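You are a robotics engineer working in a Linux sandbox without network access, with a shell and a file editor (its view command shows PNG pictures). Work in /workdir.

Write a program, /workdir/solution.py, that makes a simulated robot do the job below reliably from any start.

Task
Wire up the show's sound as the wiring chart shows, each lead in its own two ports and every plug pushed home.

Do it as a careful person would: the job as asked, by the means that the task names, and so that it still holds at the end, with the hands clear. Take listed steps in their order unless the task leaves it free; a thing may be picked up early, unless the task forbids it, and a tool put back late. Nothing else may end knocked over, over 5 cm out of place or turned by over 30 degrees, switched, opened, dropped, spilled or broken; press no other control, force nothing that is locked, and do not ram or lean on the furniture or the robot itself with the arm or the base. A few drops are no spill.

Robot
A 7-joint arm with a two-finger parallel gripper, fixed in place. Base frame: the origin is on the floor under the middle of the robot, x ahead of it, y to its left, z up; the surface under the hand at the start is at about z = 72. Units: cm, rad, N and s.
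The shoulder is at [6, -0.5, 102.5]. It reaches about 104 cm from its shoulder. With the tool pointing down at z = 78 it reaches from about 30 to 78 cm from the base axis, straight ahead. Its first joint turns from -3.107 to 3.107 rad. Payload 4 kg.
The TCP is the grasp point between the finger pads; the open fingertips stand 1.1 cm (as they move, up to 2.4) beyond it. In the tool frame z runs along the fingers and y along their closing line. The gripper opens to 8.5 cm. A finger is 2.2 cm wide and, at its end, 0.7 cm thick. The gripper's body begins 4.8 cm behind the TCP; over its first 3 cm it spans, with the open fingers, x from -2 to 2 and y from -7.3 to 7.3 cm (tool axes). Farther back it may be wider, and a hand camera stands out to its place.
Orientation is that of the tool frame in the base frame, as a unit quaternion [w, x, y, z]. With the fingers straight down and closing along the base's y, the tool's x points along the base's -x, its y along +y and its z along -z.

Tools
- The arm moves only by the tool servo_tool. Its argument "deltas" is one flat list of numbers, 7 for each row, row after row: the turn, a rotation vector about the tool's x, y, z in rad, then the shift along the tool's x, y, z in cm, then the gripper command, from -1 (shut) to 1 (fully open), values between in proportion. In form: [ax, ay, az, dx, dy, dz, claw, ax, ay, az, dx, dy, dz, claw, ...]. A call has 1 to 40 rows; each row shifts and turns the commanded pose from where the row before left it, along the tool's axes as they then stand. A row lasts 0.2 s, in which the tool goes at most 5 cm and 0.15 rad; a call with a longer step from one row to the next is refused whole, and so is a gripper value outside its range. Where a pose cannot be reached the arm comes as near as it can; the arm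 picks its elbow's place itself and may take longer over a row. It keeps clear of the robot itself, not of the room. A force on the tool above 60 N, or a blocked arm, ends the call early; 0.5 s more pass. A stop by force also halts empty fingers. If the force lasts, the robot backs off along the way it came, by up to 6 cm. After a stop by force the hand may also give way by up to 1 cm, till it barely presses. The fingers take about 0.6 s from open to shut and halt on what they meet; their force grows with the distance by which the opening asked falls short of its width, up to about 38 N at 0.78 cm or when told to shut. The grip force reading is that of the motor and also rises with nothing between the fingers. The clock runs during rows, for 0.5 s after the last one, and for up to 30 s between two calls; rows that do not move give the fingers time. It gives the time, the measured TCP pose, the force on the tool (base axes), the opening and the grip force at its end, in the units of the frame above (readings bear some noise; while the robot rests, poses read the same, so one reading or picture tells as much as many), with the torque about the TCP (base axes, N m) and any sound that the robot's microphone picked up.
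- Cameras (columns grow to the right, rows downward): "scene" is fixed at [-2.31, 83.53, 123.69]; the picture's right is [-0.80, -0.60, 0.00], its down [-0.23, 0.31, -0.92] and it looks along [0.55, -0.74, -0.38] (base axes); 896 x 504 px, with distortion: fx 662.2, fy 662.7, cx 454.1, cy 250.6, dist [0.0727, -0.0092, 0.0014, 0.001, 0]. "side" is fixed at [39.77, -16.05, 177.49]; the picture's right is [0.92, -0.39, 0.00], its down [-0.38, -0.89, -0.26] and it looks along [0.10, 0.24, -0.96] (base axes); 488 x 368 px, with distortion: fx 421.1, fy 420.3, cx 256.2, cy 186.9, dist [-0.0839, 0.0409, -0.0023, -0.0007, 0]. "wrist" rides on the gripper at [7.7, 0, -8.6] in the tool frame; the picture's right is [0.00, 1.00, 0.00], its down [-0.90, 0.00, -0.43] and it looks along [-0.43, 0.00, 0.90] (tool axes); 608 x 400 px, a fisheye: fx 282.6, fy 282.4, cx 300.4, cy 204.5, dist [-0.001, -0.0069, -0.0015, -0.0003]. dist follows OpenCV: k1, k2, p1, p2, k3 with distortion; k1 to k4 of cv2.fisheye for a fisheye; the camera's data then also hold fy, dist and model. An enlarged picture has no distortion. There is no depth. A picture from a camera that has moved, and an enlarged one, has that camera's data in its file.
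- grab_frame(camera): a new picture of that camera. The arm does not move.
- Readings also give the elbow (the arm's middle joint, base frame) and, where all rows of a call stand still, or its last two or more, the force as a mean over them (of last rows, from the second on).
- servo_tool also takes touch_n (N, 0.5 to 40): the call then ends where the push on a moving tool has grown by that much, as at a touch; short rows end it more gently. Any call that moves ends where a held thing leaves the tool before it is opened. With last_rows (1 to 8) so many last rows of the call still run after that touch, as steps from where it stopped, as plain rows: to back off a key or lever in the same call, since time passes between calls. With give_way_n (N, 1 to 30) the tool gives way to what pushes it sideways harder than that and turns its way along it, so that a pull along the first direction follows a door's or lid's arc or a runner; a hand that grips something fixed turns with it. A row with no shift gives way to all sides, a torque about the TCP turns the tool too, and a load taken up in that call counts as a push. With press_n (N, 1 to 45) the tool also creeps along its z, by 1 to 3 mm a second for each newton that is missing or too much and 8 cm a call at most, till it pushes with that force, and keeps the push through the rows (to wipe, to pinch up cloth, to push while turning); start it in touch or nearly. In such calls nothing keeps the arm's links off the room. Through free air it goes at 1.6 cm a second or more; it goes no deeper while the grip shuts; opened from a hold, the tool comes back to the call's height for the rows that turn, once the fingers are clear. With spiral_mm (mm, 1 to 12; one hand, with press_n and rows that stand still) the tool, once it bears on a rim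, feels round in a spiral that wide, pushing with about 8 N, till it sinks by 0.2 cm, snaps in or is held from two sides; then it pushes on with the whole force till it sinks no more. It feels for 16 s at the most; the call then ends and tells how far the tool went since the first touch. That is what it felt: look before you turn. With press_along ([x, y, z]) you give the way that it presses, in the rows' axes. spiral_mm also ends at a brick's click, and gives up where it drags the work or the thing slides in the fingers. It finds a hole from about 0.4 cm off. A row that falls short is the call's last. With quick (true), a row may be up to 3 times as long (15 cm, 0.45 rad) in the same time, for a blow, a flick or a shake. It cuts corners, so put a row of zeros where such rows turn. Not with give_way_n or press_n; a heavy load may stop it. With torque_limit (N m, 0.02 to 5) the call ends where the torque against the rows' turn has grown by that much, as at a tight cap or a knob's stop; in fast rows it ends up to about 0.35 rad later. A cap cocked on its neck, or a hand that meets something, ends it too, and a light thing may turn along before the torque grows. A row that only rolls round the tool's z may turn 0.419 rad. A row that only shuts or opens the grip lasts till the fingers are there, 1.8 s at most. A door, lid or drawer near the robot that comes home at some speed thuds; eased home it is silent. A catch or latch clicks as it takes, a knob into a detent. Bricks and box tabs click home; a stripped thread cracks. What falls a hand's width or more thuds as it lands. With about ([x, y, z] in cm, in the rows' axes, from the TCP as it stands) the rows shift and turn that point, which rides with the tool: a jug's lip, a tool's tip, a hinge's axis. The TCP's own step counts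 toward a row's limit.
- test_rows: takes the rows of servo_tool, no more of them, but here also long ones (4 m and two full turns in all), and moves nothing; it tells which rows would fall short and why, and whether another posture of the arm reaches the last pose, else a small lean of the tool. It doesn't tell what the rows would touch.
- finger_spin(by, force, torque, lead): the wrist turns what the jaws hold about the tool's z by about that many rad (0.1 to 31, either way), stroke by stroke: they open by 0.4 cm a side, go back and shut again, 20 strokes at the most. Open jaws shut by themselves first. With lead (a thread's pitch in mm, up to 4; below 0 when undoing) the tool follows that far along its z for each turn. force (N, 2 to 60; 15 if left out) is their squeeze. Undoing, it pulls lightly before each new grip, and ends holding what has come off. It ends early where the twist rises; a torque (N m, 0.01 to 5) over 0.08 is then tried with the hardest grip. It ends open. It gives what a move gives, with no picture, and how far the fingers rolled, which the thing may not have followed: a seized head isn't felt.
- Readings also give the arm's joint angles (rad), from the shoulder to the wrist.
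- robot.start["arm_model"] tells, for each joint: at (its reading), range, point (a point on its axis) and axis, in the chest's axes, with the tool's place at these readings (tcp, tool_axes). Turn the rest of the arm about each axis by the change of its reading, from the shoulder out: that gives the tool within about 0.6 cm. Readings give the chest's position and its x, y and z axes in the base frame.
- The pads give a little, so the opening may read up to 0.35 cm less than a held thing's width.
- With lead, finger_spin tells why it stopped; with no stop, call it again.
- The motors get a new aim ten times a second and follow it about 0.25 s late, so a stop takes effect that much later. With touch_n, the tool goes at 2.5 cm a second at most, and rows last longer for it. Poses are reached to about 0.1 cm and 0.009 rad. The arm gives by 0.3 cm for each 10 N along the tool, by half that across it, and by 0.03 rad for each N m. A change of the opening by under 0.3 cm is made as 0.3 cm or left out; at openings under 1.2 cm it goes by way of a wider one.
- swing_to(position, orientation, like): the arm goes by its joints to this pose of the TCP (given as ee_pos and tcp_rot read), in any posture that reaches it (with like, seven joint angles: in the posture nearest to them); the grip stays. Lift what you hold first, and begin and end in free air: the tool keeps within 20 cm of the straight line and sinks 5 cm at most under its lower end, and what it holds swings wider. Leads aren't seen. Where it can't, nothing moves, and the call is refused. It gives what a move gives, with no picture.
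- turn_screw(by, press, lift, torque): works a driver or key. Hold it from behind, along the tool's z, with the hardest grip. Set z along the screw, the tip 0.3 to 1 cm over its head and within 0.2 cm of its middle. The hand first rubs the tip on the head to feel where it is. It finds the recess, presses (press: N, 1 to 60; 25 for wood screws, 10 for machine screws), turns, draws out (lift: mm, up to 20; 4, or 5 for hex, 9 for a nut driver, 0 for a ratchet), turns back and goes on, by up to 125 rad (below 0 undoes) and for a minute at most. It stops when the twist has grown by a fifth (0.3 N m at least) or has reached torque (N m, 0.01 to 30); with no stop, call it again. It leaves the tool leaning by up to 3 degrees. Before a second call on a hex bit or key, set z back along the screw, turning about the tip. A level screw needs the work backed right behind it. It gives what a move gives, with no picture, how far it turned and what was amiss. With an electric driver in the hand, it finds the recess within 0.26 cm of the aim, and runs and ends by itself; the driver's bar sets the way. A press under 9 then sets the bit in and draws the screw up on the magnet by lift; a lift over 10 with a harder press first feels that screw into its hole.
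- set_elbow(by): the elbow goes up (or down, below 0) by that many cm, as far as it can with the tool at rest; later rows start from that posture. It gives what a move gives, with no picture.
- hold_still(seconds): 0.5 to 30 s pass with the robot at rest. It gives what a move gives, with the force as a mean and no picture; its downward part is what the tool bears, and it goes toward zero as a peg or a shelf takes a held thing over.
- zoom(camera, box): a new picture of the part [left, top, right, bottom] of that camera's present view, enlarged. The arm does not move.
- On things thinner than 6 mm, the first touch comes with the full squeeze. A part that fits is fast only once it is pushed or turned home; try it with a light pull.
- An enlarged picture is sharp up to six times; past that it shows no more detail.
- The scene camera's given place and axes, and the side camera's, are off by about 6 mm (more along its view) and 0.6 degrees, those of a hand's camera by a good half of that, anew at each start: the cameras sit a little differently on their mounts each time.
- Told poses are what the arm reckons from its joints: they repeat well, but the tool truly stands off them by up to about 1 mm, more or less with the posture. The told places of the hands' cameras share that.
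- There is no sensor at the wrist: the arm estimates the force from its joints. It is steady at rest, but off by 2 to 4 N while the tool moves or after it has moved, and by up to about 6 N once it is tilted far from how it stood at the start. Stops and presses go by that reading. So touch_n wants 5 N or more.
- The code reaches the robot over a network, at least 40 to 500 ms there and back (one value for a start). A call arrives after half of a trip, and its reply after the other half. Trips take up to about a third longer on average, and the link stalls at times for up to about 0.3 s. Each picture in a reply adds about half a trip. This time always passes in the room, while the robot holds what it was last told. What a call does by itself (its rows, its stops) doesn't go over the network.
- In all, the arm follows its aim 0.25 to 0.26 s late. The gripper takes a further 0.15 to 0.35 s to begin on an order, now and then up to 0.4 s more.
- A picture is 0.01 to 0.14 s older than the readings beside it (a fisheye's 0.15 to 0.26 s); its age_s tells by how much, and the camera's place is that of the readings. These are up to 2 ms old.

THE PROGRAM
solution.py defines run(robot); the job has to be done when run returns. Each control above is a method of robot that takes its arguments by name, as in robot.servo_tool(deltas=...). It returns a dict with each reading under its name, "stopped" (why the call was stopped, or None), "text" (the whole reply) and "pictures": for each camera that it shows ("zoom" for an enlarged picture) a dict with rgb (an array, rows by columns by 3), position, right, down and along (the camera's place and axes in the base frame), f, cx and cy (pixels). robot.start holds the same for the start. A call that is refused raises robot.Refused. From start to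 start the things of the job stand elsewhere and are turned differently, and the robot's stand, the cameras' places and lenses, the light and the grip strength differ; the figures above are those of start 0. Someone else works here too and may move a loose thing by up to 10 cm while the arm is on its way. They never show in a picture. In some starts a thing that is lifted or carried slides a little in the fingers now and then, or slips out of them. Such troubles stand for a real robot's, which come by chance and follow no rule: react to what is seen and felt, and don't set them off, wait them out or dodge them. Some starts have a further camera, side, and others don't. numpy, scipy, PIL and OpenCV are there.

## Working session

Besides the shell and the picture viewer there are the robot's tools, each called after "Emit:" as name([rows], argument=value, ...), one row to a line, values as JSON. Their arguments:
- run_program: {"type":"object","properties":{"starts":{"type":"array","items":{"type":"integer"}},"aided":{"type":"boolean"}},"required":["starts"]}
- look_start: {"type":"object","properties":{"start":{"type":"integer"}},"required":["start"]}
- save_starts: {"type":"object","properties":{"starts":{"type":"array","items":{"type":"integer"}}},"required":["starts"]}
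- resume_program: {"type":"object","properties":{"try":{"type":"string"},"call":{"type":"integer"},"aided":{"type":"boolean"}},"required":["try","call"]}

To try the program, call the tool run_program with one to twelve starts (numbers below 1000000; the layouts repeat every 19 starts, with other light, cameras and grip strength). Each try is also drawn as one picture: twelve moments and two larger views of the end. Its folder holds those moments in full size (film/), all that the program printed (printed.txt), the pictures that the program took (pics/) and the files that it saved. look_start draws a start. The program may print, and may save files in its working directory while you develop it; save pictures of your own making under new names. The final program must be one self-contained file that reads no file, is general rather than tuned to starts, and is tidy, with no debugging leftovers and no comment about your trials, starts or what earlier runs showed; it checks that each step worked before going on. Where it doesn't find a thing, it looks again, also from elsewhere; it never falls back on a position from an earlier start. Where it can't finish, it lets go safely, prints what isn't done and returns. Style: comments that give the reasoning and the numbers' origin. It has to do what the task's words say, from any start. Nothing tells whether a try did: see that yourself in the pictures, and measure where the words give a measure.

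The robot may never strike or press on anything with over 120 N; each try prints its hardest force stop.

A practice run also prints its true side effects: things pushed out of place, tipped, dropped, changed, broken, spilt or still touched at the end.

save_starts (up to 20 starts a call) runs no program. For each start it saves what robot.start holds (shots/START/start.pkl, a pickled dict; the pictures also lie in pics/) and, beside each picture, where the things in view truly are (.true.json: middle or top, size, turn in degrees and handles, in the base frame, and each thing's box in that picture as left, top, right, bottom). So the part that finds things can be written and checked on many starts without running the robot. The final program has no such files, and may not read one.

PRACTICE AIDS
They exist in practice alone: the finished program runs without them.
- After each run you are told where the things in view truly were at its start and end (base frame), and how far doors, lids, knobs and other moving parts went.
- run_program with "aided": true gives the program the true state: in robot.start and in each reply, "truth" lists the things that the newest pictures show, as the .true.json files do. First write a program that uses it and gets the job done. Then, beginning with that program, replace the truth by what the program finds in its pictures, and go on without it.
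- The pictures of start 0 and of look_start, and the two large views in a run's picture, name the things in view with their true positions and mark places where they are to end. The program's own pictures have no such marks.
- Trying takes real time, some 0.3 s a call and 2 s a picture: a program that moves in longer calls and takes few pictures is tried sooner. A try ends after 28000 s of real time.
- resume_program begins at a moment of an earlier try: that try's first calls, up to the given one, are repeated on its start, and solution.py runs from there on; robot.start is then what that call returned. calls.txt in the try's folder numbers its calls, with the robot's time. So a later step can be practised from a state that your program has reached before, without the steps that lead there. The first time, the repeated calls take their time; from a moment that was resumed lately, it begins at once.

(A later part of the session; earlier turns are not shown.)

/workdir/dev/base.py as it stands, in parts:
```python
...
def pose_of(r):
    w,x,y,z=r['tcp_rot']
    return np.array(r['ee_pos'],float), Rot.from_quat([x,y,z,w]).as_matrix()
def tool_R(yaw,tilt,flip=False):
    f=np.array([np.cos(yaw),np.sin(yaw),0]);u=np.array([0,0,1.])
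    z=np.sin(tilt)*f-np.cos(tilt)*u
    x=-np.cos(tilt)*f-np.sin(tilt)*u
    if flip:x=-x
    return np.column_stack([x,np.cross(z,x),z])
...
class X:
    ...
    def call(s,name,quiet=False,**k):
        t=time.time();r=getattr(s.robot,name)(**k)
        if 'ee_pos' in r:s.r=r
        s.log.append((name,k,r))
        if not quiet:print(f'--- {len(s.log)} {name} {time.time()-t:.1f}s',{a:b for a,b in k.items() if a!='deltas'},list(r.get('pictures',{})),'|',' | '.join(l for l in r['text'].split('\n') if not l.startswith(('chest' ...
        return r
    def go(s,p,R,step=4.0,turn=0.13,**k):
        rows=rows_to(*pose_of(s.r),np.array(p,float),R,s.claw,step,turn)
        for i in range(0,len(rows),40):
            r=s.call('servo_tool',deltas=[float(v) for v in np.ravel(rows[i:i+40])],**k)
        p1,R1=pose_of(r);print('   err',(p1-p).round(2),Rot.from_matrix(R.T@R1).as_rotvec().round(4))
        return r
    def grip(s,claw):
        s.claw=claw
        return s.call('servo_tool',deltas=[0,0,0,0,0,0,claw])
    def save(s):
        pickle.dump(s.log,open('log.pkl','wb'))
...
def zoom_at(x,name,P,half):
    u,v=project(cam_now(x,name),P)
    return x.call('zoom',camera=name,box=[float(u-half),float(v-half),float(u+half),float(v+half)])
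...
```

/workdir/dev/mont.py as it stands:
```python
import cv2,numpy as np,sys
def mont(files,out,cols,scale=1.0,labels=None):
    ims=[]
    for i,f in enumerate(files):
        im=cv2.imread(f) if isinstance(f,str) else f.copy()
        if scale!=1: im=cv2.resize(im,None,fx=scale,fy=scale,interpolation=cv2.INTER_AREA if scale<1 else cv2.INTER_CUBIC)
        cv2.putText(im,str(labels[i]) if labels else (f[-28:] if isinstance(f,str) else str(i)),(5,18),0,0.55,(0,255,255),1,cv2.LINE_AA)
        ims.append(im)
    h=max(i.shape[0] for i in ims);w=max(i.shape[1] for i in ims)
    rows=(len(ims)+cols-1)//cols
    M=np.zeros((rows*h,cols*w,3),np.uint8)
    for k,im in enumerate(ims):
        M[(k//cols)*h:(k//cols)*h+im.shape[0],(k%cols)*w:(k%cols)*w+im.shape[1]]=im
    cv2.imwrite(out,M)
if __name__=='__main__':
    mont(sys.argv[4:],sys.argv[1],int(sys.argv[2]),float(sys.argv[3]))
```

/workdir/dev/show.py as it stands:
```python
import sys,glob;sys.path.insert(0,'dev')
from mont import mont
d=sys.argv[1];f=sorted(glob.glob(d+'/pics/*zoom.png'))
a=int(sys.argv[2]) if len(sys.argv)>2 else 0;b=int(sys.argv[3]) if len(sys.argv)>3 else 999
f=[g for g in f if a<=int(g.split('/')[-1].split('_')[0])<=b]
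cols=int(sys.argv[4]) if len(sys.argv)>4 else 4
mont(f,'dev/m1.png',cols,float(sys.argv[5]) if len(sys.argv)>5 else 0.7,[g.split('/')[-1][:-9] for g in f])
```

Emit:
run_program(starts=[0])

```text
start 0: the program ran to its end; ended at 62 s after 43 calls; force stops 0; side effects: sd red lead b is still touched; picture: runs/006_start0/film.png
truly, at the start (base frame, cm): red lead middle [52.7, 39.7, 72.3]; red plug middle [48.4, 24.9, 72.6], turned 58.0 degrees; red plug middle [51.7, 25.0, 72.6], turned 168.0 degrees; blue lead middle [41.6, 34.3, 72.3]; blue plug middle [39.7, 19.3, 72.6], turned 171.0 degrees; blue plug middle [43.5, 19.2, 72.6], turned 133.0 degrees; yellow lead middle [57.7, 33.3, 72.4]; yellow plug middle [57.9, 18.3, 72.6], turned -177.0 degrees; yellow plug middle [61.4, 18.7, 72.6], turned -165.0 degrees; white lead middle [38.4, -9.6, 72.3]; white plug middle [39.9, 6.6, 72.7], turned -7.0 degrees; white plug middle [43.5, 5.2, 72.7], turned 30.0 degrees; green lead middle [59.2, -16.8, 72.3]; green plug middle [58.2, -1.0, 72.7], turned 160.0 degrees; green plug middle [62.0, -1.2, 72.7], turned 3.0 degrees; orange lead middle [45.3, -11.7, 72.3]
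truly, at the end (base frame, cm): red lead middle [49.0, 28.5, 73.1]; red plug middle [45.9, 16.0, 72.6], turned -167.0 degrees; red plug middle [57.5, 16.9, 75.6], turned -89.0 degrees; blue lead middle [41.6, 34.3, 72.3]; blue plug middle [39.7, 19.3, 72.6], turned 171.0 degrees; blue plug middle [43.5, 19.2, 72.6], turned 133.0 degrees; yellow lead middle [56.5, 32.8, 72.4]; yellow plug middle [58.3, 17.8, 72.6], turned 7.0 degrees; yellow plug middle [61.6, 18.8, 72.6], turned 16.0 degrees; white lead middle [38.4, -9.6, 72.3]; white plug middle [39.9, 6.6, 72.7], turned -7.0 degrees; white plug middle [43.5, 5.2, 72.7], turned 30.0 degrees; green lead middle [59.2, -16.8, 72.3]; green plug middle [58.2, -1.0, 72.7], turned 160.0 degrees; green plug middle [62.0, -1.2, 72.7], turned 3.0 degrees; orange lead middle [45.3, -11.7, 72.3]
 [-0.116, -0.637, 0.756, -0.096] | wrist_force: [0.6, -1.8, -1.5] | opening: 2.6 | grip_force: 0.0 | joint angles: [0.929, 0.983, 0.595, 1.292, -0.276, 1.18, -2.128]
   err [ 0.03  0.06 -0.08] [-0.0021  0.0056 -0.0021]
--- 34 zoom 2.0s {'camera': 'wrist', 'box': [229.55054887216295, 159.2271862466534, 369.55054887216295, 299.2271862466534]} ['zoom'] | 4.09 times; it has an f, cx and cy of its own
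--- 35 servo_tool 1.3s {} [] | clock: 52.6 | ee_pos: [51.82, 25.95, 74.77] | tcp_rot: [-0.112, -0.634, 0.759, -0.096] | wrist_force: [1.1, -2.7, -0.7] | opening: 2.6 | grip_force: 0.1 | joint angles: [0.92, 1.052, 0.572, 1.319, -0.307, 1.08, -2.133]
   err [-0.04  0.02  0.05] [ 0.0017 -0.0006  0.0071]
--- 36 zoom 1.2s {'camera': 'wrist', 'box': [228.3385142833858, 183.46445057835157, 368.3385142833858, 323.4644505783516]} ['zoom'] | 3.99 times; it has an f, cx and cy of its own
--- 37 servo_tool 2.8s {} [] | clock: 54.6 | ee_pos: [51.83, 25.95, 74.83] | tcp_rot: [-0.111, -0.634, 0.759, -0.096] | wrist_force: [1.0, -2.7, -0.4] | mean force: [1.12, -2.73, -0.53] | opening: 1.2 | grip_force: 37.5 | joint angles: [0.922, 1.051, 0.572, 1.321, -0.307, 1.08, -2.133]
--- 38 zoom 1.2s {'camera': 'wrist', 'box': [228.62400339909544, 182.9687562340194, 368.62400339909544, 322.9687562340194]} ['zoom'] | 3.99 times; it has an f, cx and cy of its own
--- 39 servo_tool 6.3s {} [] | clock: 56.8 | ee_pos: [51.91, 25.87, 79.71] | tcp_rot: [-0.114, -0.638, 0.756, -0.096] | wrist_force: [0.9, -0.8, -0.9] | opening: 1.2 | grip_force: 38.1 | joint angles: [0.927, 0.979, 0.595, 1.297, -0.274, 1.175, -2.124]
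   err [ 0.05 -0.06 -0.01] [ 0.0007  0.0024 -0.0032]
--- 40 zoom 2.4s {'camera': 'wrist', 'box': [230.46288790797934, 185.25966790922044, 370.46288790797934, 325.2596679092204]} ['zoom'] | 3.98 times; it has an f, cx and cy of its own
--- 41 servo_tool 20.3s {} [] | clock: 60.9 | ee_pos: [56.5, 17.0, 77.84] | tcp_rot: [-0.003, 0.989, 0.0, 0.146] | wrist_force: [1.6, -0.9, -1.9] | opening: 1.2 | grip_force: 37.8 | joint angles: [0.408, 0.724, 0.04, 1.848, 0.253, 0.304, -0.614]
   err [ 0.05  0.1  -0.08] [ 0.0059 -0.0036  0.0009]
--- 42 zoom 2.6s {'camera': 'wrist', 'box': [231.66354068420497, 164.69052552784206, 371.663540684205, 304.69052552784206]} ['zoom'] | 4.07 times; it has an f, cx and cy of its own
--- 43 zoom 1.8s {'camera': 'scene', 'box': [347.9930417005791, 270.40616744134206, 437.9930417005791, 360.40616744134206]} ['zoom'] | 5.64 times; it has an f, cx and cy of its own
```

```bash
cd /workdir; d=$(ls -d runs/* | tail -1); grep -E "^[0-9]" $d/printed.txt; tail -16 $d/printed.txt | cut -c1-300; python3 dev/show.py $d 0 999 3 0.9
```

```text
0 74.9 [48.0, 12.02, 74.94] [1.7, -0.1, -0.7] 2.65 dict_keys([])
0 74.75 [47.98, 12.03, 74.72] [2.4, -0.5, -0.8] 2.65 dict_keys([])
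0 74.6 [48.04, 11.96, 74.64] [1.1, 0.0, -1.0] 2.65 dict_keys([])
0 74.45 [47.96, 12.04, 74.45] [1.6, -0.4, -0.2] 2.65 dict_keys([])
0 74.3 [48.05, 11.92, 74.4] [0.2, 0.2, 1.5] 2.65 dict_keys([])
0 74.15 [48.05, 11.93, 74.39] [-0.4, -1.3, 6.5] 2.65 dict_keys([])
15 74.9 [47.99, 12.01, 74.88] [1.7, -2.0, 0.7] 2.65 dict_keys([])
15 74.75 [47.98, 12.01, 74.76] [1.1, -0.2, 1.0] 2.65 dict_keys([])
15 74.6 [48.05, 12.0, 74.63] [2.2, -1.3, 0.2] 2.65 dict_keys([])
15 74.45 [48.06, 12.03, 74.58] [1.9, -1.6, 2.8] 2.65 dict_keys([])
15 74.3 [48.09, 12.03, 74.58] [0.3, -1.3, 8.4] 2.65 dict_keys([])
15 74.15 [48.07, 12.01, 74.57] [-0.6, -1.7, 17.9] 2.69 dict_keys([])
30 74.9 [47.96, 12.03, 74.92] [-0.5, -2.6, 0.1] 2.65 dict_keys([])
30 74.75 [48.02, 11.97, 74.75] [1.6, -2.5, 0.0] 2.65 dict_keys([])
30 74.6 [47.95, 11.99, 74.61] [0.6, -3.0, 1.7] 2.65 dict_keys([])
30 74.45 [47.99, 12.04, 74.6] [-1.2, -1.7, 5.8] 2.69 dict_keys([])
30 74.3 [47.99, 12.04, 74.6] [-2.7, -2.0, 12.3] 2.69 dict_keys([])
30 74.15 [48.23, 12.01, 74.58] [-0.6, -2.4, 21.2] 2.69 dict_keys([])
   err [-0.16 -0.09 -0.9 ] [-0.001  -0.0045 -0.0017]
--- 33 servo_tool 1.3s {} [] | clock: 50.3 | ee_pos: [51.89, 25.99, 79.64] | tcp_rot: [-0.116, -0.637, 0.756, -0.096] | wrist_force: [0.6, -1.8, -1.5] | opening: 2.6 | grip_force: 0.0 | joint angles: [0.929, 0.983, 0.595, 1.292, -0.276, 1.18, -2.128]
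   err [ 0.03  0.06 -0.08] [-0.0021  0.0056 -0.0021]
--- 34 zoom 2.0s {'camera': 'wrist', 'box': [229.55054887216295, 159.2271862466534, 369.55054887216295, 299.2271862466534]} ['zoom'] | 4.09 times; it has an f, cx and cy of its own
--- 35 servo_tool 1.3s {} [] | clock: 52.6 | ee_pos: [51.82, 25.95, 74.77] | tcp_rot: [-0.112, -0.634, 0.759, -0.096] | wrist_force: [1.1, -2.7, -0.7] | opening: 2.6 | grip_force: 0.1 | joint angles: [0.92, 1.052, 0.572, 1.319, -0.307, 1.08, -2.133]
   err [-0.04  0.02  0.05] [ 0.0017 -0.0006  0.0071]
--- 36 zoom 1.2s {'camera': 'wrist', 'box': [228.3385142833858, 183.46445057835157, 368.3385142833858, 323.4644505783516]} ['zoom'] | 3.99 times; it has an f, cx and cy of its own
--- 37 servo_tool 2.8s {} [] | clock: 54.6 | ee_pos: [51.83, 25.95, 74.83] | tcp_rot: [-0.111, -0.634, 0.759, -0.096] | wrist_force: [1.0, -2.7, -0.4] | mean force: [1.12, -2.73, -0.53] | opening: 1.2 | grip_force: 37.5 | joint angles: [0.922, 1.051, 0.572, 1.321, -0.307, 1.08, -2.133]
--- 38 zoom 1.2s {'camera': 'wrist', 'box': [228.62400339909544, 182.9687562340194, 368.62400339909544, 322.9687562340194]} ['zoom'] | 3.99 times; it has an f, cx and cy of its own
--- 39 servo_tool 6.3s {} [] | clock: 56.8 | ee_pos: [51.91, 25.87, 79.71] | tcp_rot: [-0.114, -0.638, 0.756, -0.096] | wrist_force: [0.9, -0.8, -0.9] | opening: 1.2 | grip_force: 38.1 | joint angles: [0.927, 0.979, 0.595, 1.297, -0.274, 1.175, -2.124]
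   err [ 0.05 -0.06 -0.01] [ 0.0007  0.0024 -0.0032]
--- 40 zoom 2.4s {'camera': 'wrist', 'box': [230.46288790797934, 185.25966790922044, 370.46288790797934, 325.2596679092204]} ['zoom'] | 3.98 times; it has an f, cx and cy of its own
--- 41 servo_tool 20.3s {} [] | clock: 60.9 | ee_pos: [56.5, 17.0, 77.84] | tcp_rot: [-0.003, 0.989, 0.0, 0.146] | wrist_force: [1.6, -0.9, -1.9] | opening: 1.2 | grip_force: 37.8 | joint angles: [0.408, 0.724, 0.04, 1.848, 0.253, 0.304, -0.614]
   err [ 0.05  0.1  -0.08] [ 0.0059 -0.0036  0.0009]
--- 42 zoom 2.6s {'camera': 'wrist', 'box': [231.66354068420497, 164.69052552784206, 371.663540684205, 304.69052552784206]} ['zoom'] | 4.07 times; it has an f, cx and cy of its own
--- 43 zoom 1.8s {'camera': 'scene', 'box': [347.9930417005791, 270.40616744134206, 437.9930417005791, 360.40616744134206]} ['zoom'] | 5.64 times; it has an f, cx and cy of its own
```

View /workdir/dev/m1.png

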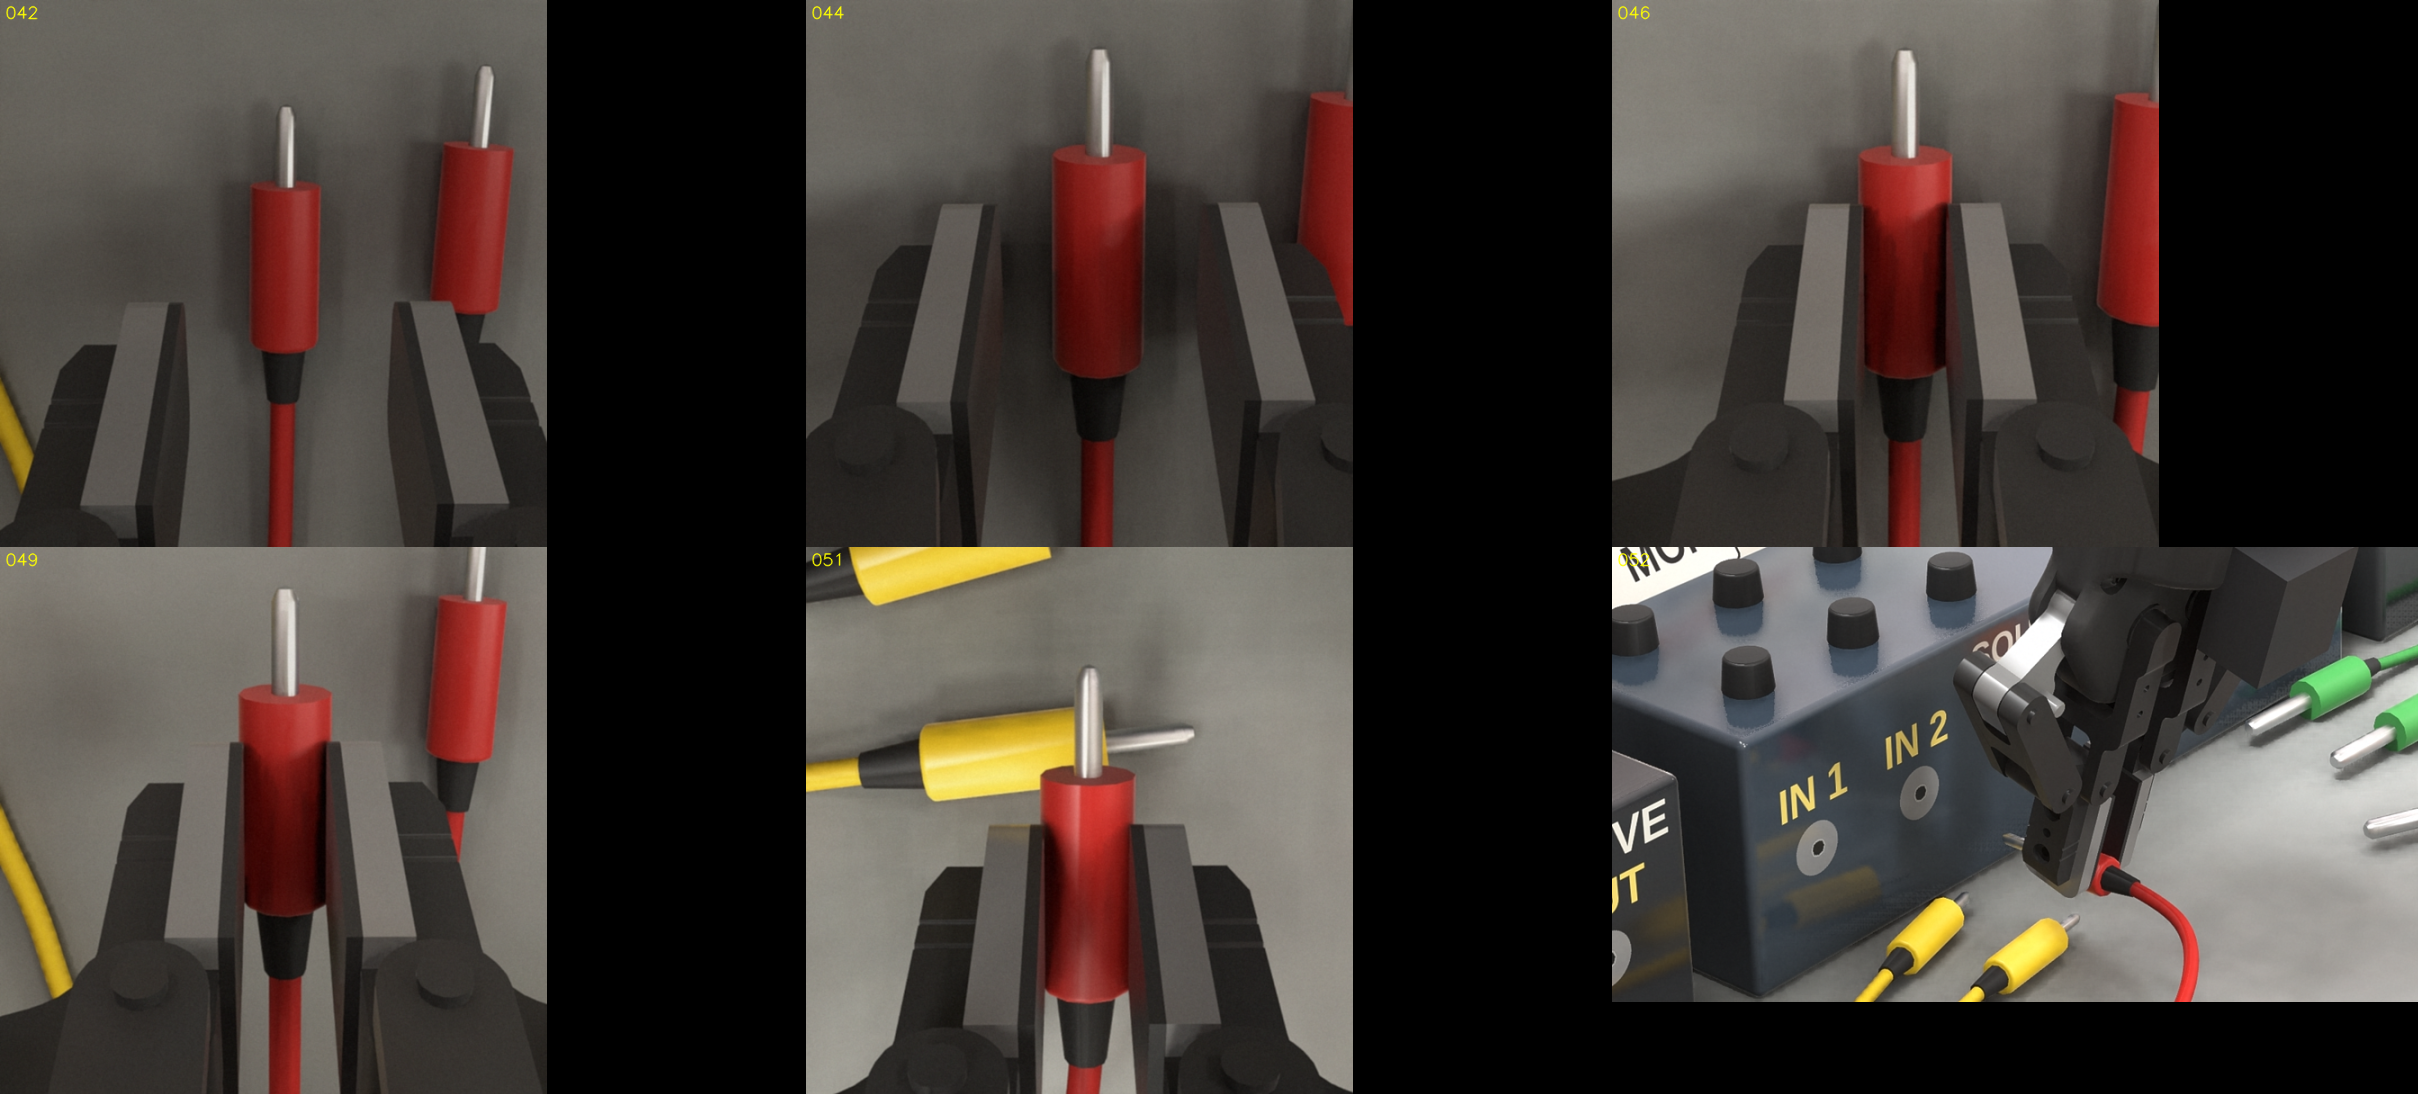

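```bash
cd /workdir; cat dev/base.py > solution.py; cat >> solution.py <<'E'
def run(robot):
    x=X(robot);x.claw=-1
    t=np.radians(17);R=tool_R(0,t,True)
    p,_=pose_of(x.r)
    x.go(p+[3.0,-0.1,0],R,step=1.5)
    f=(R.T@[1,0,0]).tolist()
    x.call('servo_tool',deltas=[0,0,0,0,0,0,-1]*3,press_n=25,press_along=f,spiral_mm=3)
    x.call('zoom',camera='scene',box=[348,270,438,360])
    x.call('hold_still',seconds=0.5)
    x.save()
E
```

```text
(no output)
```

Emit:
resume_program(try="runs/006_start0", call=41)

```text
start 0: the program ran to its end; ended at 70 s after 4 calls; force stops 0; side effects: sd red lead b is still touched; picture: runs/007_start0/film.png
truly, at the start (base frame, cm): red lead middle [52.7, 39.7, 72.3]; red plug middle [48.4, 24.9, 72.6], turned 58.0 degrees; red plug middle [51.7, 25.0, 72.6], turned 168.0 degrees; blue lead middle [41.6, 34.3, 72.3]; blue plug middle [39.7, 19.3, 72.6], turned 171.0 degrees; blue plug middle [43.5, 19.2, 72.6], turned 133.0 degrees; yellow lead middle [57.7, 33.3, 72.4]; yellow plug middle [57.9, 18.3, 72.6], turned -177.0 degrees; yellow plug middle [61.4, 18.7, 72.6], turned -165.0 degrees; white lead middle [38.4, -9.6, 72.3]; white plug middle [39.9, 6.6, 72.7], turned -7.0 degrees; white plug middle [43.5, 5.2, 72.7], turned 30.0 degrees; green lead middle [59.2, -16.8, 72.3]; green plug middle [58.2, -1.0, 72.7], turned 160.0 degrees; green plug middle [62.0, -1.2, 72.7], turned 3.0 degrees; orange lead middle [45.3, -11.7, 72.3]
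truly, at the end (base frame, cm): red lead middle [50.5, 28.0, 73.1]; red plug middle [45.7, 15.3, 72.6], turned -169.0 degrees; red plug middle [62.3, 16.9, 76.0], turned -99.0 degrees; blue lead middle [41.6, 34.3, 72.3]; blue plug middle [39.7, 19.3, 72.6], turned 171.0 degrees; blue plug middle [43.5, 19.2, 72.6], turned 133.0 degrees; yellow lead middle [56.6, 32.8, 72.4]; yellow plug middle [58.3, 17.8, 72.6], turned 7.0 degrees; yellow plug middle [61.6, 18.8, 72.6], turned 16.0 degrees; white lead middle [38.4, -9.6, 72.3]; white plug middle [39.9, 6.6, 72.7], turned -7.0 degrees; white plug middle [43.5, 5.2, 72.7], turned 30.0 degrees; green lead middle [59.2, -16.8, 72.3]; green plug middle [58.2, -1.0, 72.7], turned 160.0 degrees; green plug middle [62.0, -1.2, 72.7], turned 3.0 degrees; orange lead middle [45.3, -11.7, 72.3]
--- 1 servo_tool 7.1s {} [] | clock: 62.3 | ee_pos: [59.44, 16.78, 77.8] | tcp_rot: [0.001, 0.989, -0.002, 0.148] | wrist_force: [1.0, -1.0, -1.0] | opening: 1.2 | grip_force: 37.4 | joint angles: [0.379, 0.763, 0.028, 1.754, 0.25, 0.358, -0.588]
   err [-0.06 -0.1  -0.03] [-0.0026  0.0004  0.0037]
--- 2 servo_tool 20.7s {'press_n': 25, 'press_along': [0.9563047559630354, 0.0, 0.29237170472273677], 'spiral_mm': 3} [] | clock: 68.2 | ee_pos: [61.78, 16.93, 78.09] | tcp_rot: [0.012, 0.996, -0.001, 0.085] | wrist_force: [-0.4, -1.9, -2.0] | mean force: [-8.47, -1.63, 0.1] | opening: 1.2 | grip_force: 38.3 | joint angles: [0.302, 0.838, -0.056, 1.513, 0.201, 0.648, -0.489] | the tool went since the first touch: [1.82, 0.06, 0.28] | heard: snap | stopped in row 3: it sank and bears again, or is held from two sides; the commanded pose is now the measured one
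--- 3 zoom 2.4s {'camera': 'scene', 'box': [348, 270, 438, 360]} ['zoom'] | 5.64 times; it has an f, cx and cy of its own
--- 4 hold_still 2.0s {'seconds': 0.5} [] | clock: 70.1 | ee_pos: [61.77, 16.93, 78.09] | tcp_rot: [0.012, 0.996, -0.001, 0.085] | wrist_force: [0.3, -1.8, -2.1] | mean force: [0.26, -1.68, -2.2] | opening: 1.2 | grip_force: 37.3 | joint angles: [0.304, 0.838, -0.054, 1.515, 0.201, 0.646, -0.49]
```

```bash
cd /workdir; d=$(ls -d runs/* | tail -1); ls $d/pics | tail -3; cp $(ls $d/pics/*zoom.png | tail -1) dev/m1.png
```

```text
056_zoom.json
056_zoom.png
```

View /workdir/dev/m1.png

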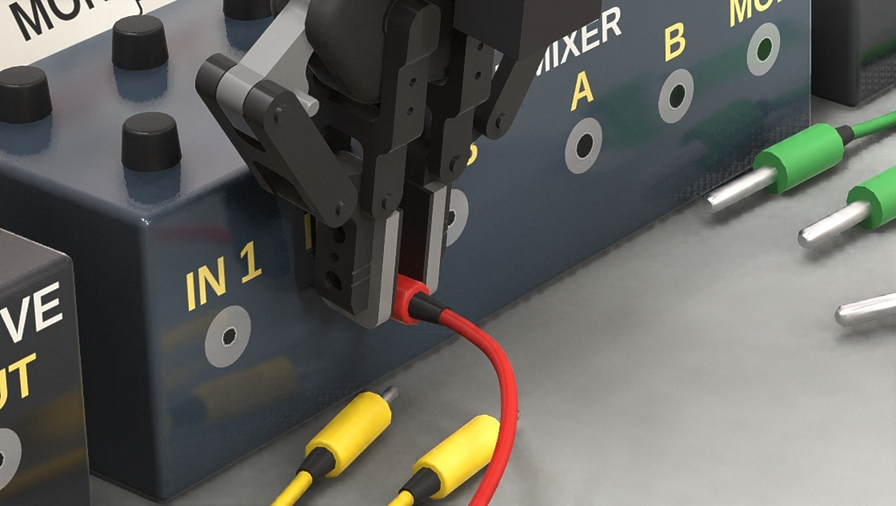

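```bash
cd /workdir; cat dev/base.py > solution.py; cat >> solution.py <<'E'
def run(robot):
    x=X(robot);x.claw=-1
    t=np.radians(17);R=tool_R(0,t,True)
    x.go([59.6,16.9,78.17],R,step=1.5)
    f=(R.T@[1,0,0])
    for d in (0.5,0.4,0.4,0.3,0.2,0.2,0.2,0.2,0.2):
        r=x.call('servo_tool',deltas=[0,0,0,*(f*d).tolist(),-1])
        if 'snap' in r['text']:break
    print(r.keys())
    x.call('zoom',camera='scene',box=[348,270,438,360])
    x.grip(2.2/4.25-1)
    p,R=pose_of(x.r)
    x.go(p+[-1,0,3],R)
    x.go(p+[-6,0,4],R)
    zoom_at(x,'wrist',[62,16.9,76],70)
    x.save()
E
```

```text
(no output)
```

Emit:
resume_program(try="runs/006_start0", call=41)

```text
start 0: the program crashed; ended at 77 s after 14 calls; force stops 0; side effects: none; picture: runs/008_start0/film.png
truly, at the start (base frame, cm): red lead middle [52.7, 39.7, 72.3]; red plug middle [48.4, 24.9, 72.6], turned 58.0 degrees; red plug middle [51.7, 25.0, 72.6], turned 168.0 degrees; blue lead middle [41.6, 34.3, 72.3]; blue plug middle [39.7, 19.3, 72.6], turned 171.0 degrees; blue plug middle [43.5, 19.2, 72.6], turned 133.0 degrees; yellow lead middle [57.7, 33.3, 72.4]; yellow plug middle [57.9, 18.3, 72.6], turned -177.0 degrees; yellow plug middle [61.4, 18.7, 72.6], turned -165.0 degrees; white lead middle [38.4, -9.6, 72.3]; white plug middle [39.9, 6.6, 72.7], turned -7.0 degrees; white plug middle [43.5, 5.2, 72.7], turned 30.0 degrees; green lead middle [59.2, -16.8, 72.3]; green plug middle [58.2, -1.0, 72.7], turned 160.0 degrees; green plug middle [62.0, -1.2, 72.7], turned 3.0 degrees; orange lead middle [45.3, -11.7, 72.3]
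truly, at the end (base frame, cm): red lead middle [50.4, 28.3, 73.1]; red plug middle [46.0, 16.0, 72.6], turned -165.0 degrees; red plug middle [61.9, 16.9, 75.9], turned -120.0 degrees; blue lead middle [41.6, 34.3, 72.3]; blue plug middle [39.7, 19.3, 72.6], turned 171.0 degrees; blue plug middle [43.5, 19.2, 72.6], turned 133.0 degrees; yellow lead middle [56.7, 32.9, 72.4]; yellow plug middle [58.3, 17.9, 72.6], turned 7.0 degrees; yellow plug middle [61.6, 18.8, 72.6], turned 16.0 degrees; white lead middle [38.4, -9.6, 72.3]; white plug middle [39.9, 6.6, 72.7], turned -7.0 degrees; white plug middle [43.5, 5.2, 72.7], turned 30.0 degrees; green lead middle [59.2, -16.8, 72.3]; green plug middle [58.2, -1.0, 72.7], turned 160.0 degrees; green plug middle [62.0, -1.2, 72.7], turned 3.0 degrees; orange lead middle [45.3, -11.7, 72.3]
, 0.002, 0.137] | wrist_force: [-15.6, -0.4, 4.2] | opening: 1.2 | grip_force: 37.5 | joint angles: [0.34, 0.787, -0.009, 1.672, 0.237, 0.435, -0.545]
--- 9 servo_tool 2.7s {} [] | clock: 70.9 | ee_pos: [61.01, 16.89, 77.94] | tcp_rot: [0.001, 0.991, 0.001, 0.133] | wrist_force: [-18.4, -0.9, 5.5] | opening: 1.2 | grip_force: 37.6 | joint angles: [0.335, 0.792, -0.014, 1.662, 0.236, 0.447, -0.541]
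--- 10 servo_tool 1.4s {} [] | clock: 72.0 | ee_pos: [61.05, 16.89, 77.9] | tcp_rot: [0.002, 0.991, 0.001, 0.132] | wrist_force: [-19.3, -1.4, 5.7] | opening: 1.2 | grip_force: 37.9 | joint angles: [0.337, 0.794, -0.014, 1.658, 0.234, 0.45, -0.541]
dict_keys(['stopped', 'text', 'clock', 'ee_pos', 'tcp_rot', 'wrist_force', 'moment', 'opening', 'grip_force', 'joint angles', 'elbow', "joints allow a turn about the tool's z of", 'chest position', 'chest axes', 'pictures'])
--- 11 zoom 1.2s {'camera': 'scene', 'box': [348, 270, 438, 360]} ['zoom'] | 5.64 times; it has an f, cx and cy of its own
--- 12 servo_tool 3.0s {} [] | clock: 74.3 | ee_pos: [61.05, 16.88, 77.89] | tcp_rot: [0.002, 0.991, 0.001, 0.131] | wrist_force: [0.2, -0.4, 0.8] | mean force: [0.03, -0.23, 0.58] | opening: 2.23 | grip_force: 0.0 | joint angles: [0.335, 0.794, -0.016, 1.658, 0.232, 0.454, -0.538]
--- 13 servo_tool 1.0s {} [] | clock: 75.3 | ee_pos: [61.11, 16.86, 81.0] | tcp_rot: [-0.003, 0.99, 0.001, 0.144] | wrist_force: [2.2, -1.9, 0.2] | opening: 2.23 | grip_force: 0.1 | joint angles: [0.332, 0.73, -0.019, 1.674, 0.229, 0.475, -0.531]
   err [ 1.06 -0.02  0.11] [0.0099 0.026  0.0014]
--- 14 servo_tool 1.0s {} [] | clock: 76.7 | ee_pos: [55.08, 16.89, 81.92] | tcp_rot: [0.005, 0.991, 0.0, 0.134] | wrist_force: [-0.1, -0.5, -1.1] | opening: 2.23 | grip_force: 0.0 | joint angles: [0.41, 0.632, 0.021, 1.841, 0.236, 0.435, -0.597]
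   err [0.03 0.01 0.03] [-0.0062  0.0059  0.0012]
Traceback (most recent call last):
  File "solution.py", line 103, in run
    zoom_at(x,'wrist',[62,16.9,76],70)
    ~~~~~~~^^^^^^^^^^^^^^^^^^^^^^^^^^^
  File "solution.py", line 59, in zoom_at
    u,v=project(cam_now(x,name),P)
                ~~~~~~~^^^^^^^^
  File "solution.py", line 52, in cam_now
    c=dict(x.robot.start['pictures'][name])
           ~~~~~~~~~~~~~~~~~~~~~~~~~^^^^^^
KeyError: 'wrist'
```

```bash
cd /workdir; d=$(ls -d runs/* | tail -1); cut -c1-330 $d/printed.txt | sed 's/| joint angles: [^|]*//' | head -14; python3 dev/show.py $d 53 999 3 0.9
```

```text
--- 1 servo_tool 5.8s {} [] | clock: 62.3 | ee_pos: [59.64, 16.85, 78.11] | tcp_rot: [-0.002, 0.989, -0.001, 0.148] | wrist_force: [1.3, -1.4, -1.2] | opening: 1.2 | grip_force: 37.4 
   err [ 0.04 -0.05 -0.06] [0.0037 0.0004 0.0026]
--- 2 servo_tool 3.6s {} [] | clock: 63.4 | ee_pos: [60.15, 16.87, 78.11] | tcp_rot: [-0.002, 0.989, -0.001, 0.149] | wrist_force: [-0.7, -1.5, -0.7] | opening: 1.2 | grip_force: 37.9 
--- 3 servo_tool 3.7s {} [] | clock: 64.4 | ee_pos: [60.39, 16.91, 78.11] | tcp_rot: [0.001, 0.989, 0.0, 0.145] | wrist_force: [-1.8, -1.5, -0.3] | opening: 1.2 | grip_force: 37.3 
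--- 4 servo_tool 2.7s {} [] | clock: 65.5 | ee_pos: [60.7, 16.9, 78.11] | tcp_rot: [0.002, 0.99, 0.001, 0.144] | wrist_force: [-5.3, -0.8, -0.2] | opening: 1.2 | grip_force: 37.7 
--- 5 servo_tool 2.7s {} [] | clock: 66.5 | ee_pos: [60.87, 16.87, 78.01] | tcp_rot: [0.0, 0.99, 0.002, 0.143] | wrist_force: [-7.8, -0.1, 1.3] | opening: 1.2 | grip_force: 38.0 
--- 6 servo_tool 2.3s {} [] | clock: 67.6 | ee_pos: [60.91, 16.88, 77.99] | tcp_rot: [0.001, 0.99, 0.001, 0.14] | wrist_force: [-11.1, -1.2, 3.6] | opening: 1.2 | grip_force: 37.7 
--- 7 servo_tool 3.6s {} [] | clock: 68.7 | ee_pos: [60.93, 16.88, 77.99] | tcp_rot: [0.001, 0.99, 0.002, 0.138] | wrist_force: [-13.4, -0.5, 3.3] | opening: 1.2 | grip_force: 38.0 
--- 8 servo_tool 2.2s {} [] | clock: 69.8 | ee_pos: [60.96, 16.88, 77.98] | tcp_rot: [0.001, 0.991, 0.002, 0.137] | wrist_force: [-15.6, -0.4, 4.2] | opening: 1.2 | grip_force: 37.5 
--- 9 servo_tool 2.7s {} [] | clock: 70.9 | ee_pos: [61.01, 16.89, 77.94] | tcp_rot: [0.001, 0.991, 0.001, 0.133] | wrist_force: [-18.4, -0.9, 5.5] | opening: 1.2 | grip_force: 37.6 
--- 10 servo_tool 1.4s {} [] | clock: 72.0 | ee_pos: [61.05, 16.89, 77.9] | tcp_rot: [0.002, 0.991, 0.001, 0.132] | wrist_force: [-19.3, -1.4, 5.7] | opening: 1.2 | grip_force: 37.9 
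dict_keys(['stopped', 'text', 'clock', 'ee_pos', 'tcp_rot', 'wrist_force', 'moment', 'opening', 'grip_force', 'joint angles', 'elbow', "joints allow a turn about the tool's z of", 'chest position', 'chest axes', 'pictures'])
--- 11 zoom 1.2s {'camera': 'scene', 'box': [348, 270, 438, 360]} ['zoom'] | 5.64 times; it has an f, cx and cy of its own
--- 12 servo_tool 3.0s {} [] | clock: 74.3 | ee_pos: [61.05, 16.88, 77.89] | tcp_rot: [0.002, 0.991, 0.001, 0.131] | wrist_force: [0.2, -0.4, 0.8] | mean force: [0.03, -0.23, 0.58] | opening: 2.23 | grip_force: 0.0 
```

View /workdir/dev/m1.png

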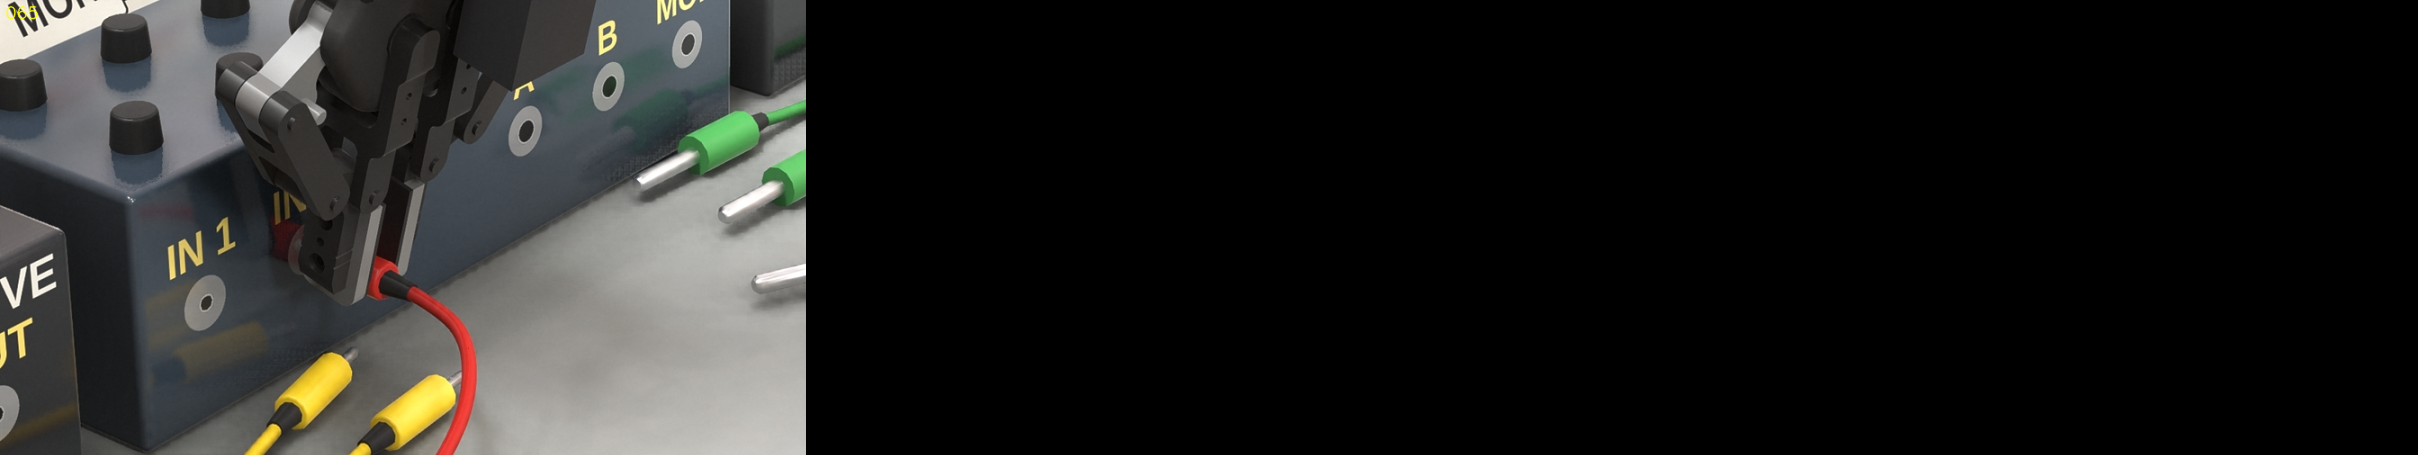

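```bash
cd /workdir; python3 - <<'E'
s=open('dev/base.py').read()
s=s.replace("""    c=dict(x.robot.start['pictures'][name])
    if name=='wrist':
        p0,R0=pose_of(x.robot.start)""","""    st=x.robot.start if x.robot.start.get('pictures',{}).get(name) else pickle.load(open('/workdir/shots/0/start.pkl','rb'))
    c=dict(st['pictures'][name])
    if name=='wrist':
        p0,R0=pose_of(st)""")
s=s.replace("'joints allow','moment')","'joints allow')")
open('dev/base.py','w').write(s)
E
cat dev/base.py > solution.py; cat >> solution.py <<'E'
def run(robot):
    x=X(robot);x.claw=-1
    t=np.radians(17);R=tool_R(0,t,True)
    x.go([59.6,16.9,78.12],R,step=1.5)
    f=(R.T@[1,0,0]).tolist()
    for n in (8,12,16,20,24,28,34,40):
        r=x.call('servo_tool',deltas=[0,0,0,0,0,0,-1]*3,press_n=n,press_along=f)
    x.call('zoom',camera='scene',box=[348,270,438,360])
    x.grip(2.2/4.25-1)
    p,R=pose_of(x.r)
    x.go(p+[-1,0,3],R)
    x.go(p+[-6,0,4],R)
    zoom_at(x,'wrist',[62,16.9,76],70)
    x.save()
E
cat > dev/pr.sh <<'E'
d=${1:-$(ls -d runs/* | tail -1)}; sed -e 's/| grip_force: [^|]*//' -e "s/'press_along': \[[^]]*\]//" -e "s/'box': \[[^]]*\]//" -e 's/tcp_rot/q/;s/wrist_force/F/;s/joint angles/j/;s/ee_pos/p/' $d/printed.txt | cut -c1-${2:-420}
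E
```

```text
(no output)
```

Emit:
resume_program(try="runs/006_start0", call=41)

```text
start 0: the program ran to its end; ended at 80 s after 14 calls; force stops 0; side effects: none; picture: runs/009_start0/film.png
truly, at the start (base frame, cm): red lead middle [52.7, 39.7, 72.3]; red plug middle [48.4, 24.9, 72.6], turned 58.0 degrees; red plug middle [51.7, 25.0, 72.6], turned 168.0 degrees; blue lead middle [41.6, 34.3, 72.3]; blue plug middle [39.7, 19.3, 72.6], turned 171.0 degrees; blue plug middle [43.5, 19.2, 72.6], turned 133.0 degrees; yellow lead middle [57.7, 33.3, 72.4]; yellow plug middle [57.9, 18.3, 72.6], turned -177.0 degrees; yellow plug middle [61.4, 18.7, 72.6], turned -165.0 degrees; white lead middle [38.4, -9.6, 72.3]; white plug middle [39.9, 6.6, 72.7], turned -7.0 degrees; white plug middle [43.5, 5.2, 72.7], turned 30.0 degrees; green lead middle [59.2, -16.8, 72.3]; green plug middle [58.2, -1.0, 72.7], turned 160.0 degrees; green plug middle [62.0, -1.2, 72.7], turned 3.0 degrees; orange lead middle [45.3, -11.7, 72.3]
truly, at the end (base frame, cm): red lead middle [50.6, 27.9, 73.1]; red plug middle [45.6, 15.2, 72.6], turned -170.0 degrees; red plug middle [62.3, 16.9, 76.0], turned -142.0 degrees; blue lead middle [41.6, 34.3, 72.3]; blue plug middle [39.7, 19.3, 72.6], turned 171.0 degrees; blue plug middle [43.5, 19.2, 72.6], turned 133.0 degrees; yellow lead middle [56.6, 32.8, 72.4]; yellow plug middle [58.3, 17.8, 72.6], turned 7.0 degrees; yellow plug middle [61.6, 18.8, 72.6], turned 16.0 degrees; white lead middle [38.4, -9.6, 72.3]; white plug middle [39.9, 6.6, 72.7], turned -7.0 degrees; white plug middle [43.5, 5.2, 72.7], turned 30.0 degrees; green lead middle [59.2, -16.8, 72.3]; green plug middle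 [58.2, -1.0, 72.7], turned 160.0 degrees; green plug middle [62.0, -1.2, 72.7], turned 3.0 degrees; orange lead middle [45.3, -11.7, 72.3]
.801, -0.007, 1.648, 0.237, 0.447, -0.546] | heard: snap
--- 7 servo_tool 3.7s {'press_n': 28, 'press_along': [0.9563047559630354, 0.0, 0.29237170472273677]} [] | clock: 71.2 | ee_pos: [61.75, 16.92, 77.83] | tcp_rot: [0.004, 0.992, 0.0, 0.13] | wrist_force: [-26.9, -1.6, 6.5] | mean force: [-23.71, -1.01, 4.64] | moment: [-0.06, 0.6, -0.03] | opening: 1.2 | grip_force: 37.7 | joint angles: [0.332, 0.808, -0.016, 1.625, 0.232, 0.478, -0.534]
--- 8 servo_tool 3.0s {'press_n': 34, 'press_along': [0.9563047559630354, 0.0, 0.29237170472273677]} [] | clock: 72.6 | ee_pos: [61.83, 16.94, 77.82] | tcp_rot: [0.006, 0.992, 0.001, 0.125] | wrist_force: [-31.7, -1.5, 8.1] | mean force: [-30.63, -1.59, 7.58] | moment: [0.1, 0.48, 0.05] | opening: 1.2 | grip_force: 37.5 | joint angles: [0.328, 0.813, -0.021, 1.611, 0.23, 0.496, -0.529]
--- 9 servo_tool 3.1s {'press_n': 40, 'press_along': [0.9563047559630354, 0.0, 0.29237170472273677]} [] | clock: 74.0 | ee_pos: [61.86, 16.95, 77.84] | tcp_rot: [0.007, 0.993, 0.001, 0.119] | wrist_force: [-34.3, 0.6, 10.7] | mean force: [-33.54, 0.06, 9.74] | moment: [0.25, 0.29, 0.07] | opening: 1.2 | grip_force: 37.3 | joint angles: [0.323, 0.819, -0.028, 1.593, 0.227, 0.52, -0.522]
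--- 10 zoom 2.4s {'camera': 'scene', 'box': [348, 270, 438, 360]} ['zoom'] | 5.64 times; it has an f, cx and cy of its own
--- 11 servo_tool 3.9s {} [] | clock: 76.5 | ee_pos: [61.9, 16.88, 77.73] | tcp_rot: [0.007, 0.993, 0.003, 0.116] | wrist_force: [-32.8, 1.6, 8.3] | mean force: [-32.95, 1.09, 8.94] | moment: [0.05, 0.44, 0.17] | opening: 1.96 | grip_force: 1.1 | joint angles: [0.318, 0.822, -0.033, 1.585, 0.225, 0.532, -0.515]
--- 12 servo_tool 1.6s {} [] | clock: 78.2 | ee_pos: [61.86, 16.81, 79.79] | tcp_rot: [0.004, 0.992, 0.001, 0.123] | wrist_force: [-16.3, -0.2, -10.8] | moment: [0.22, 0.79, -0.25] | opening: 2.12 | grip_force: 0.1 | joint angles: [0.316, 0.777, -0.033, 1.602, 0.22, 0.541, -0.511]
   err [ 0.96 -0.07 -0.94] [0.0054 0.0141 0.0048]
--- 13 servo_tool 1.1s {} [] | clock: 79.5 | ee_pos: [57.36, 16.79, 82.63] | tcp_rot: [0.005, 0.99, -0.001, 0.142] | wrist_force: [1.7, -2.4, -2.1] | moment: [0.26, 0.07, -0.04] | opening: 2.16 | grip_force: 0.2 | joint angles: [0.389, 0.646, 0.014, 1.78, 0.237, 0.466, -0.579]
   err [ 1.46 -0.09  0.9 ] [0.0028 0.0523 0.0088]
--- 14 zoom 1.4s {'camera': 'wrist', 'box': [226.36970849950404, 95.2639468456859, 366.36970849950404, 235.2639468456859]} ['zoom'] | 4.03 times; it has an f, cx and cy of its own
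```

```bash
cd /workdir; d=$(ls -d runs/* | tail -1); sh dev/pr.sh | head -8; python3 dev/show.py $d 53 999 2 0.9
```

```text
--- 1 servo_tool 6.7s {} [] | clock: 62.3 | p: [59.56, 16.78, 78.06] | q: [0.001, 0.989, -0.002, 0.149] | F: [0.9, -1.3, -1.3] | moment: [-0.03, 0.15, -0.01] | opening: 1.2 | j: [0.377, 0.759, 0.026, 1.749, 0.25, 0.367, -0.586]
   err [-0.04 -0.12 -0.06] [-0.0026  0.0024  0.0037]
--- 2 servo_tool 5.9s {'press_n': 8, } [] | clock: 63.7 | p: [60.37, 16.88, 78.17] | q: [0.001, 0.989, -0.001, 0.147] | F: [-2.3, 1.1, -0.1] | mean force: [-0.98, -0.3, -0.53] | moment: [-0.03, 0.07, 0.0] | opening: 1.2 | j: [0.365, 0.77, 0.016, 1.717, 0.246, 0.389, -0.572]
--- 3 servo_tool 3.6s {'press_n': 12, } [] | clock: 65.2 | p: [60.86, 16.9, 78.13] | q: [0.002, 0.99, 0.0, 0.144] | F: [-7.6, -1.0, 2.8] | mean force: [-5.41, -0.06, 1.26] | moment: [0.0, 0.24, 0.13] | opening: 1.2 | j: [0.356, 0.78, 0.007, 1.691, 0.243, 0.412, -0.562]
--- 4 servo_tool 3.5s {'press_n': 16, } [] | clock: 66.8 | p: [60.92, 16.9, 78.02] | q: [0.003, 0.991, 0.0, 0.137] | F: [-16.5, -1.0, 4.6] | mean force: [-13.62, -1.05, 4.51] | moment: [0.08, 0.4, 0.12] | opening: 1.2 | j: [0.346, 0.787, -0.003, 1.67, 0.237, 0.438, -0.552]
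--- 5 servo_tool 2.0s {'press_n': 20, } [] | clock: 68.2 | p: [61.03, 16.91, 77.95] | q: [0.003, 0.991, 0.0, 0.135] | F: [-19.1, -1.0, 3.7] | mean force: [-18.02, -0.95, 3.89] | moment: [0.13, 0.28, 0.17] | opening: 1.2 | j: [0.344, 0.791, -0.007, 1.665, 0.237, 0.443, -0.55]
--- 6 servo_tool 5.3s {'press_n': 24, } [] | clock: 69.7 | p: [61.66, 16.91, 77.83] | q: [0.003, 0.991, 0.0, 0.136] | F: [-14.0, -0.8, 0.5] | mean force: [-17.1, -1.03, 2.13] | moment: [0.07, 0.28, 0.09] | opening: 1.2 | j: [0.34, 0.801, -0.007, 1.648, 0.237, 0.447, -0.546] | heard: snap
--- 7 servo_tool 3.7s {'press_n': 28, } [] | clock: 71.2 | p: [61.75, 16.92, 77.83] | q: [0.004, 0.992, 0.0, 0.13] | F: [-26.9, -1.6, 6.5] | mean force: [-23.71, -1.01, 4.64] | moment: [-0.06, 0.6, -0.03] | opening: 1.2 | j: [0.332, 0.808, -0.016, 1.625, 0.232, 0.478, -0.534]
```

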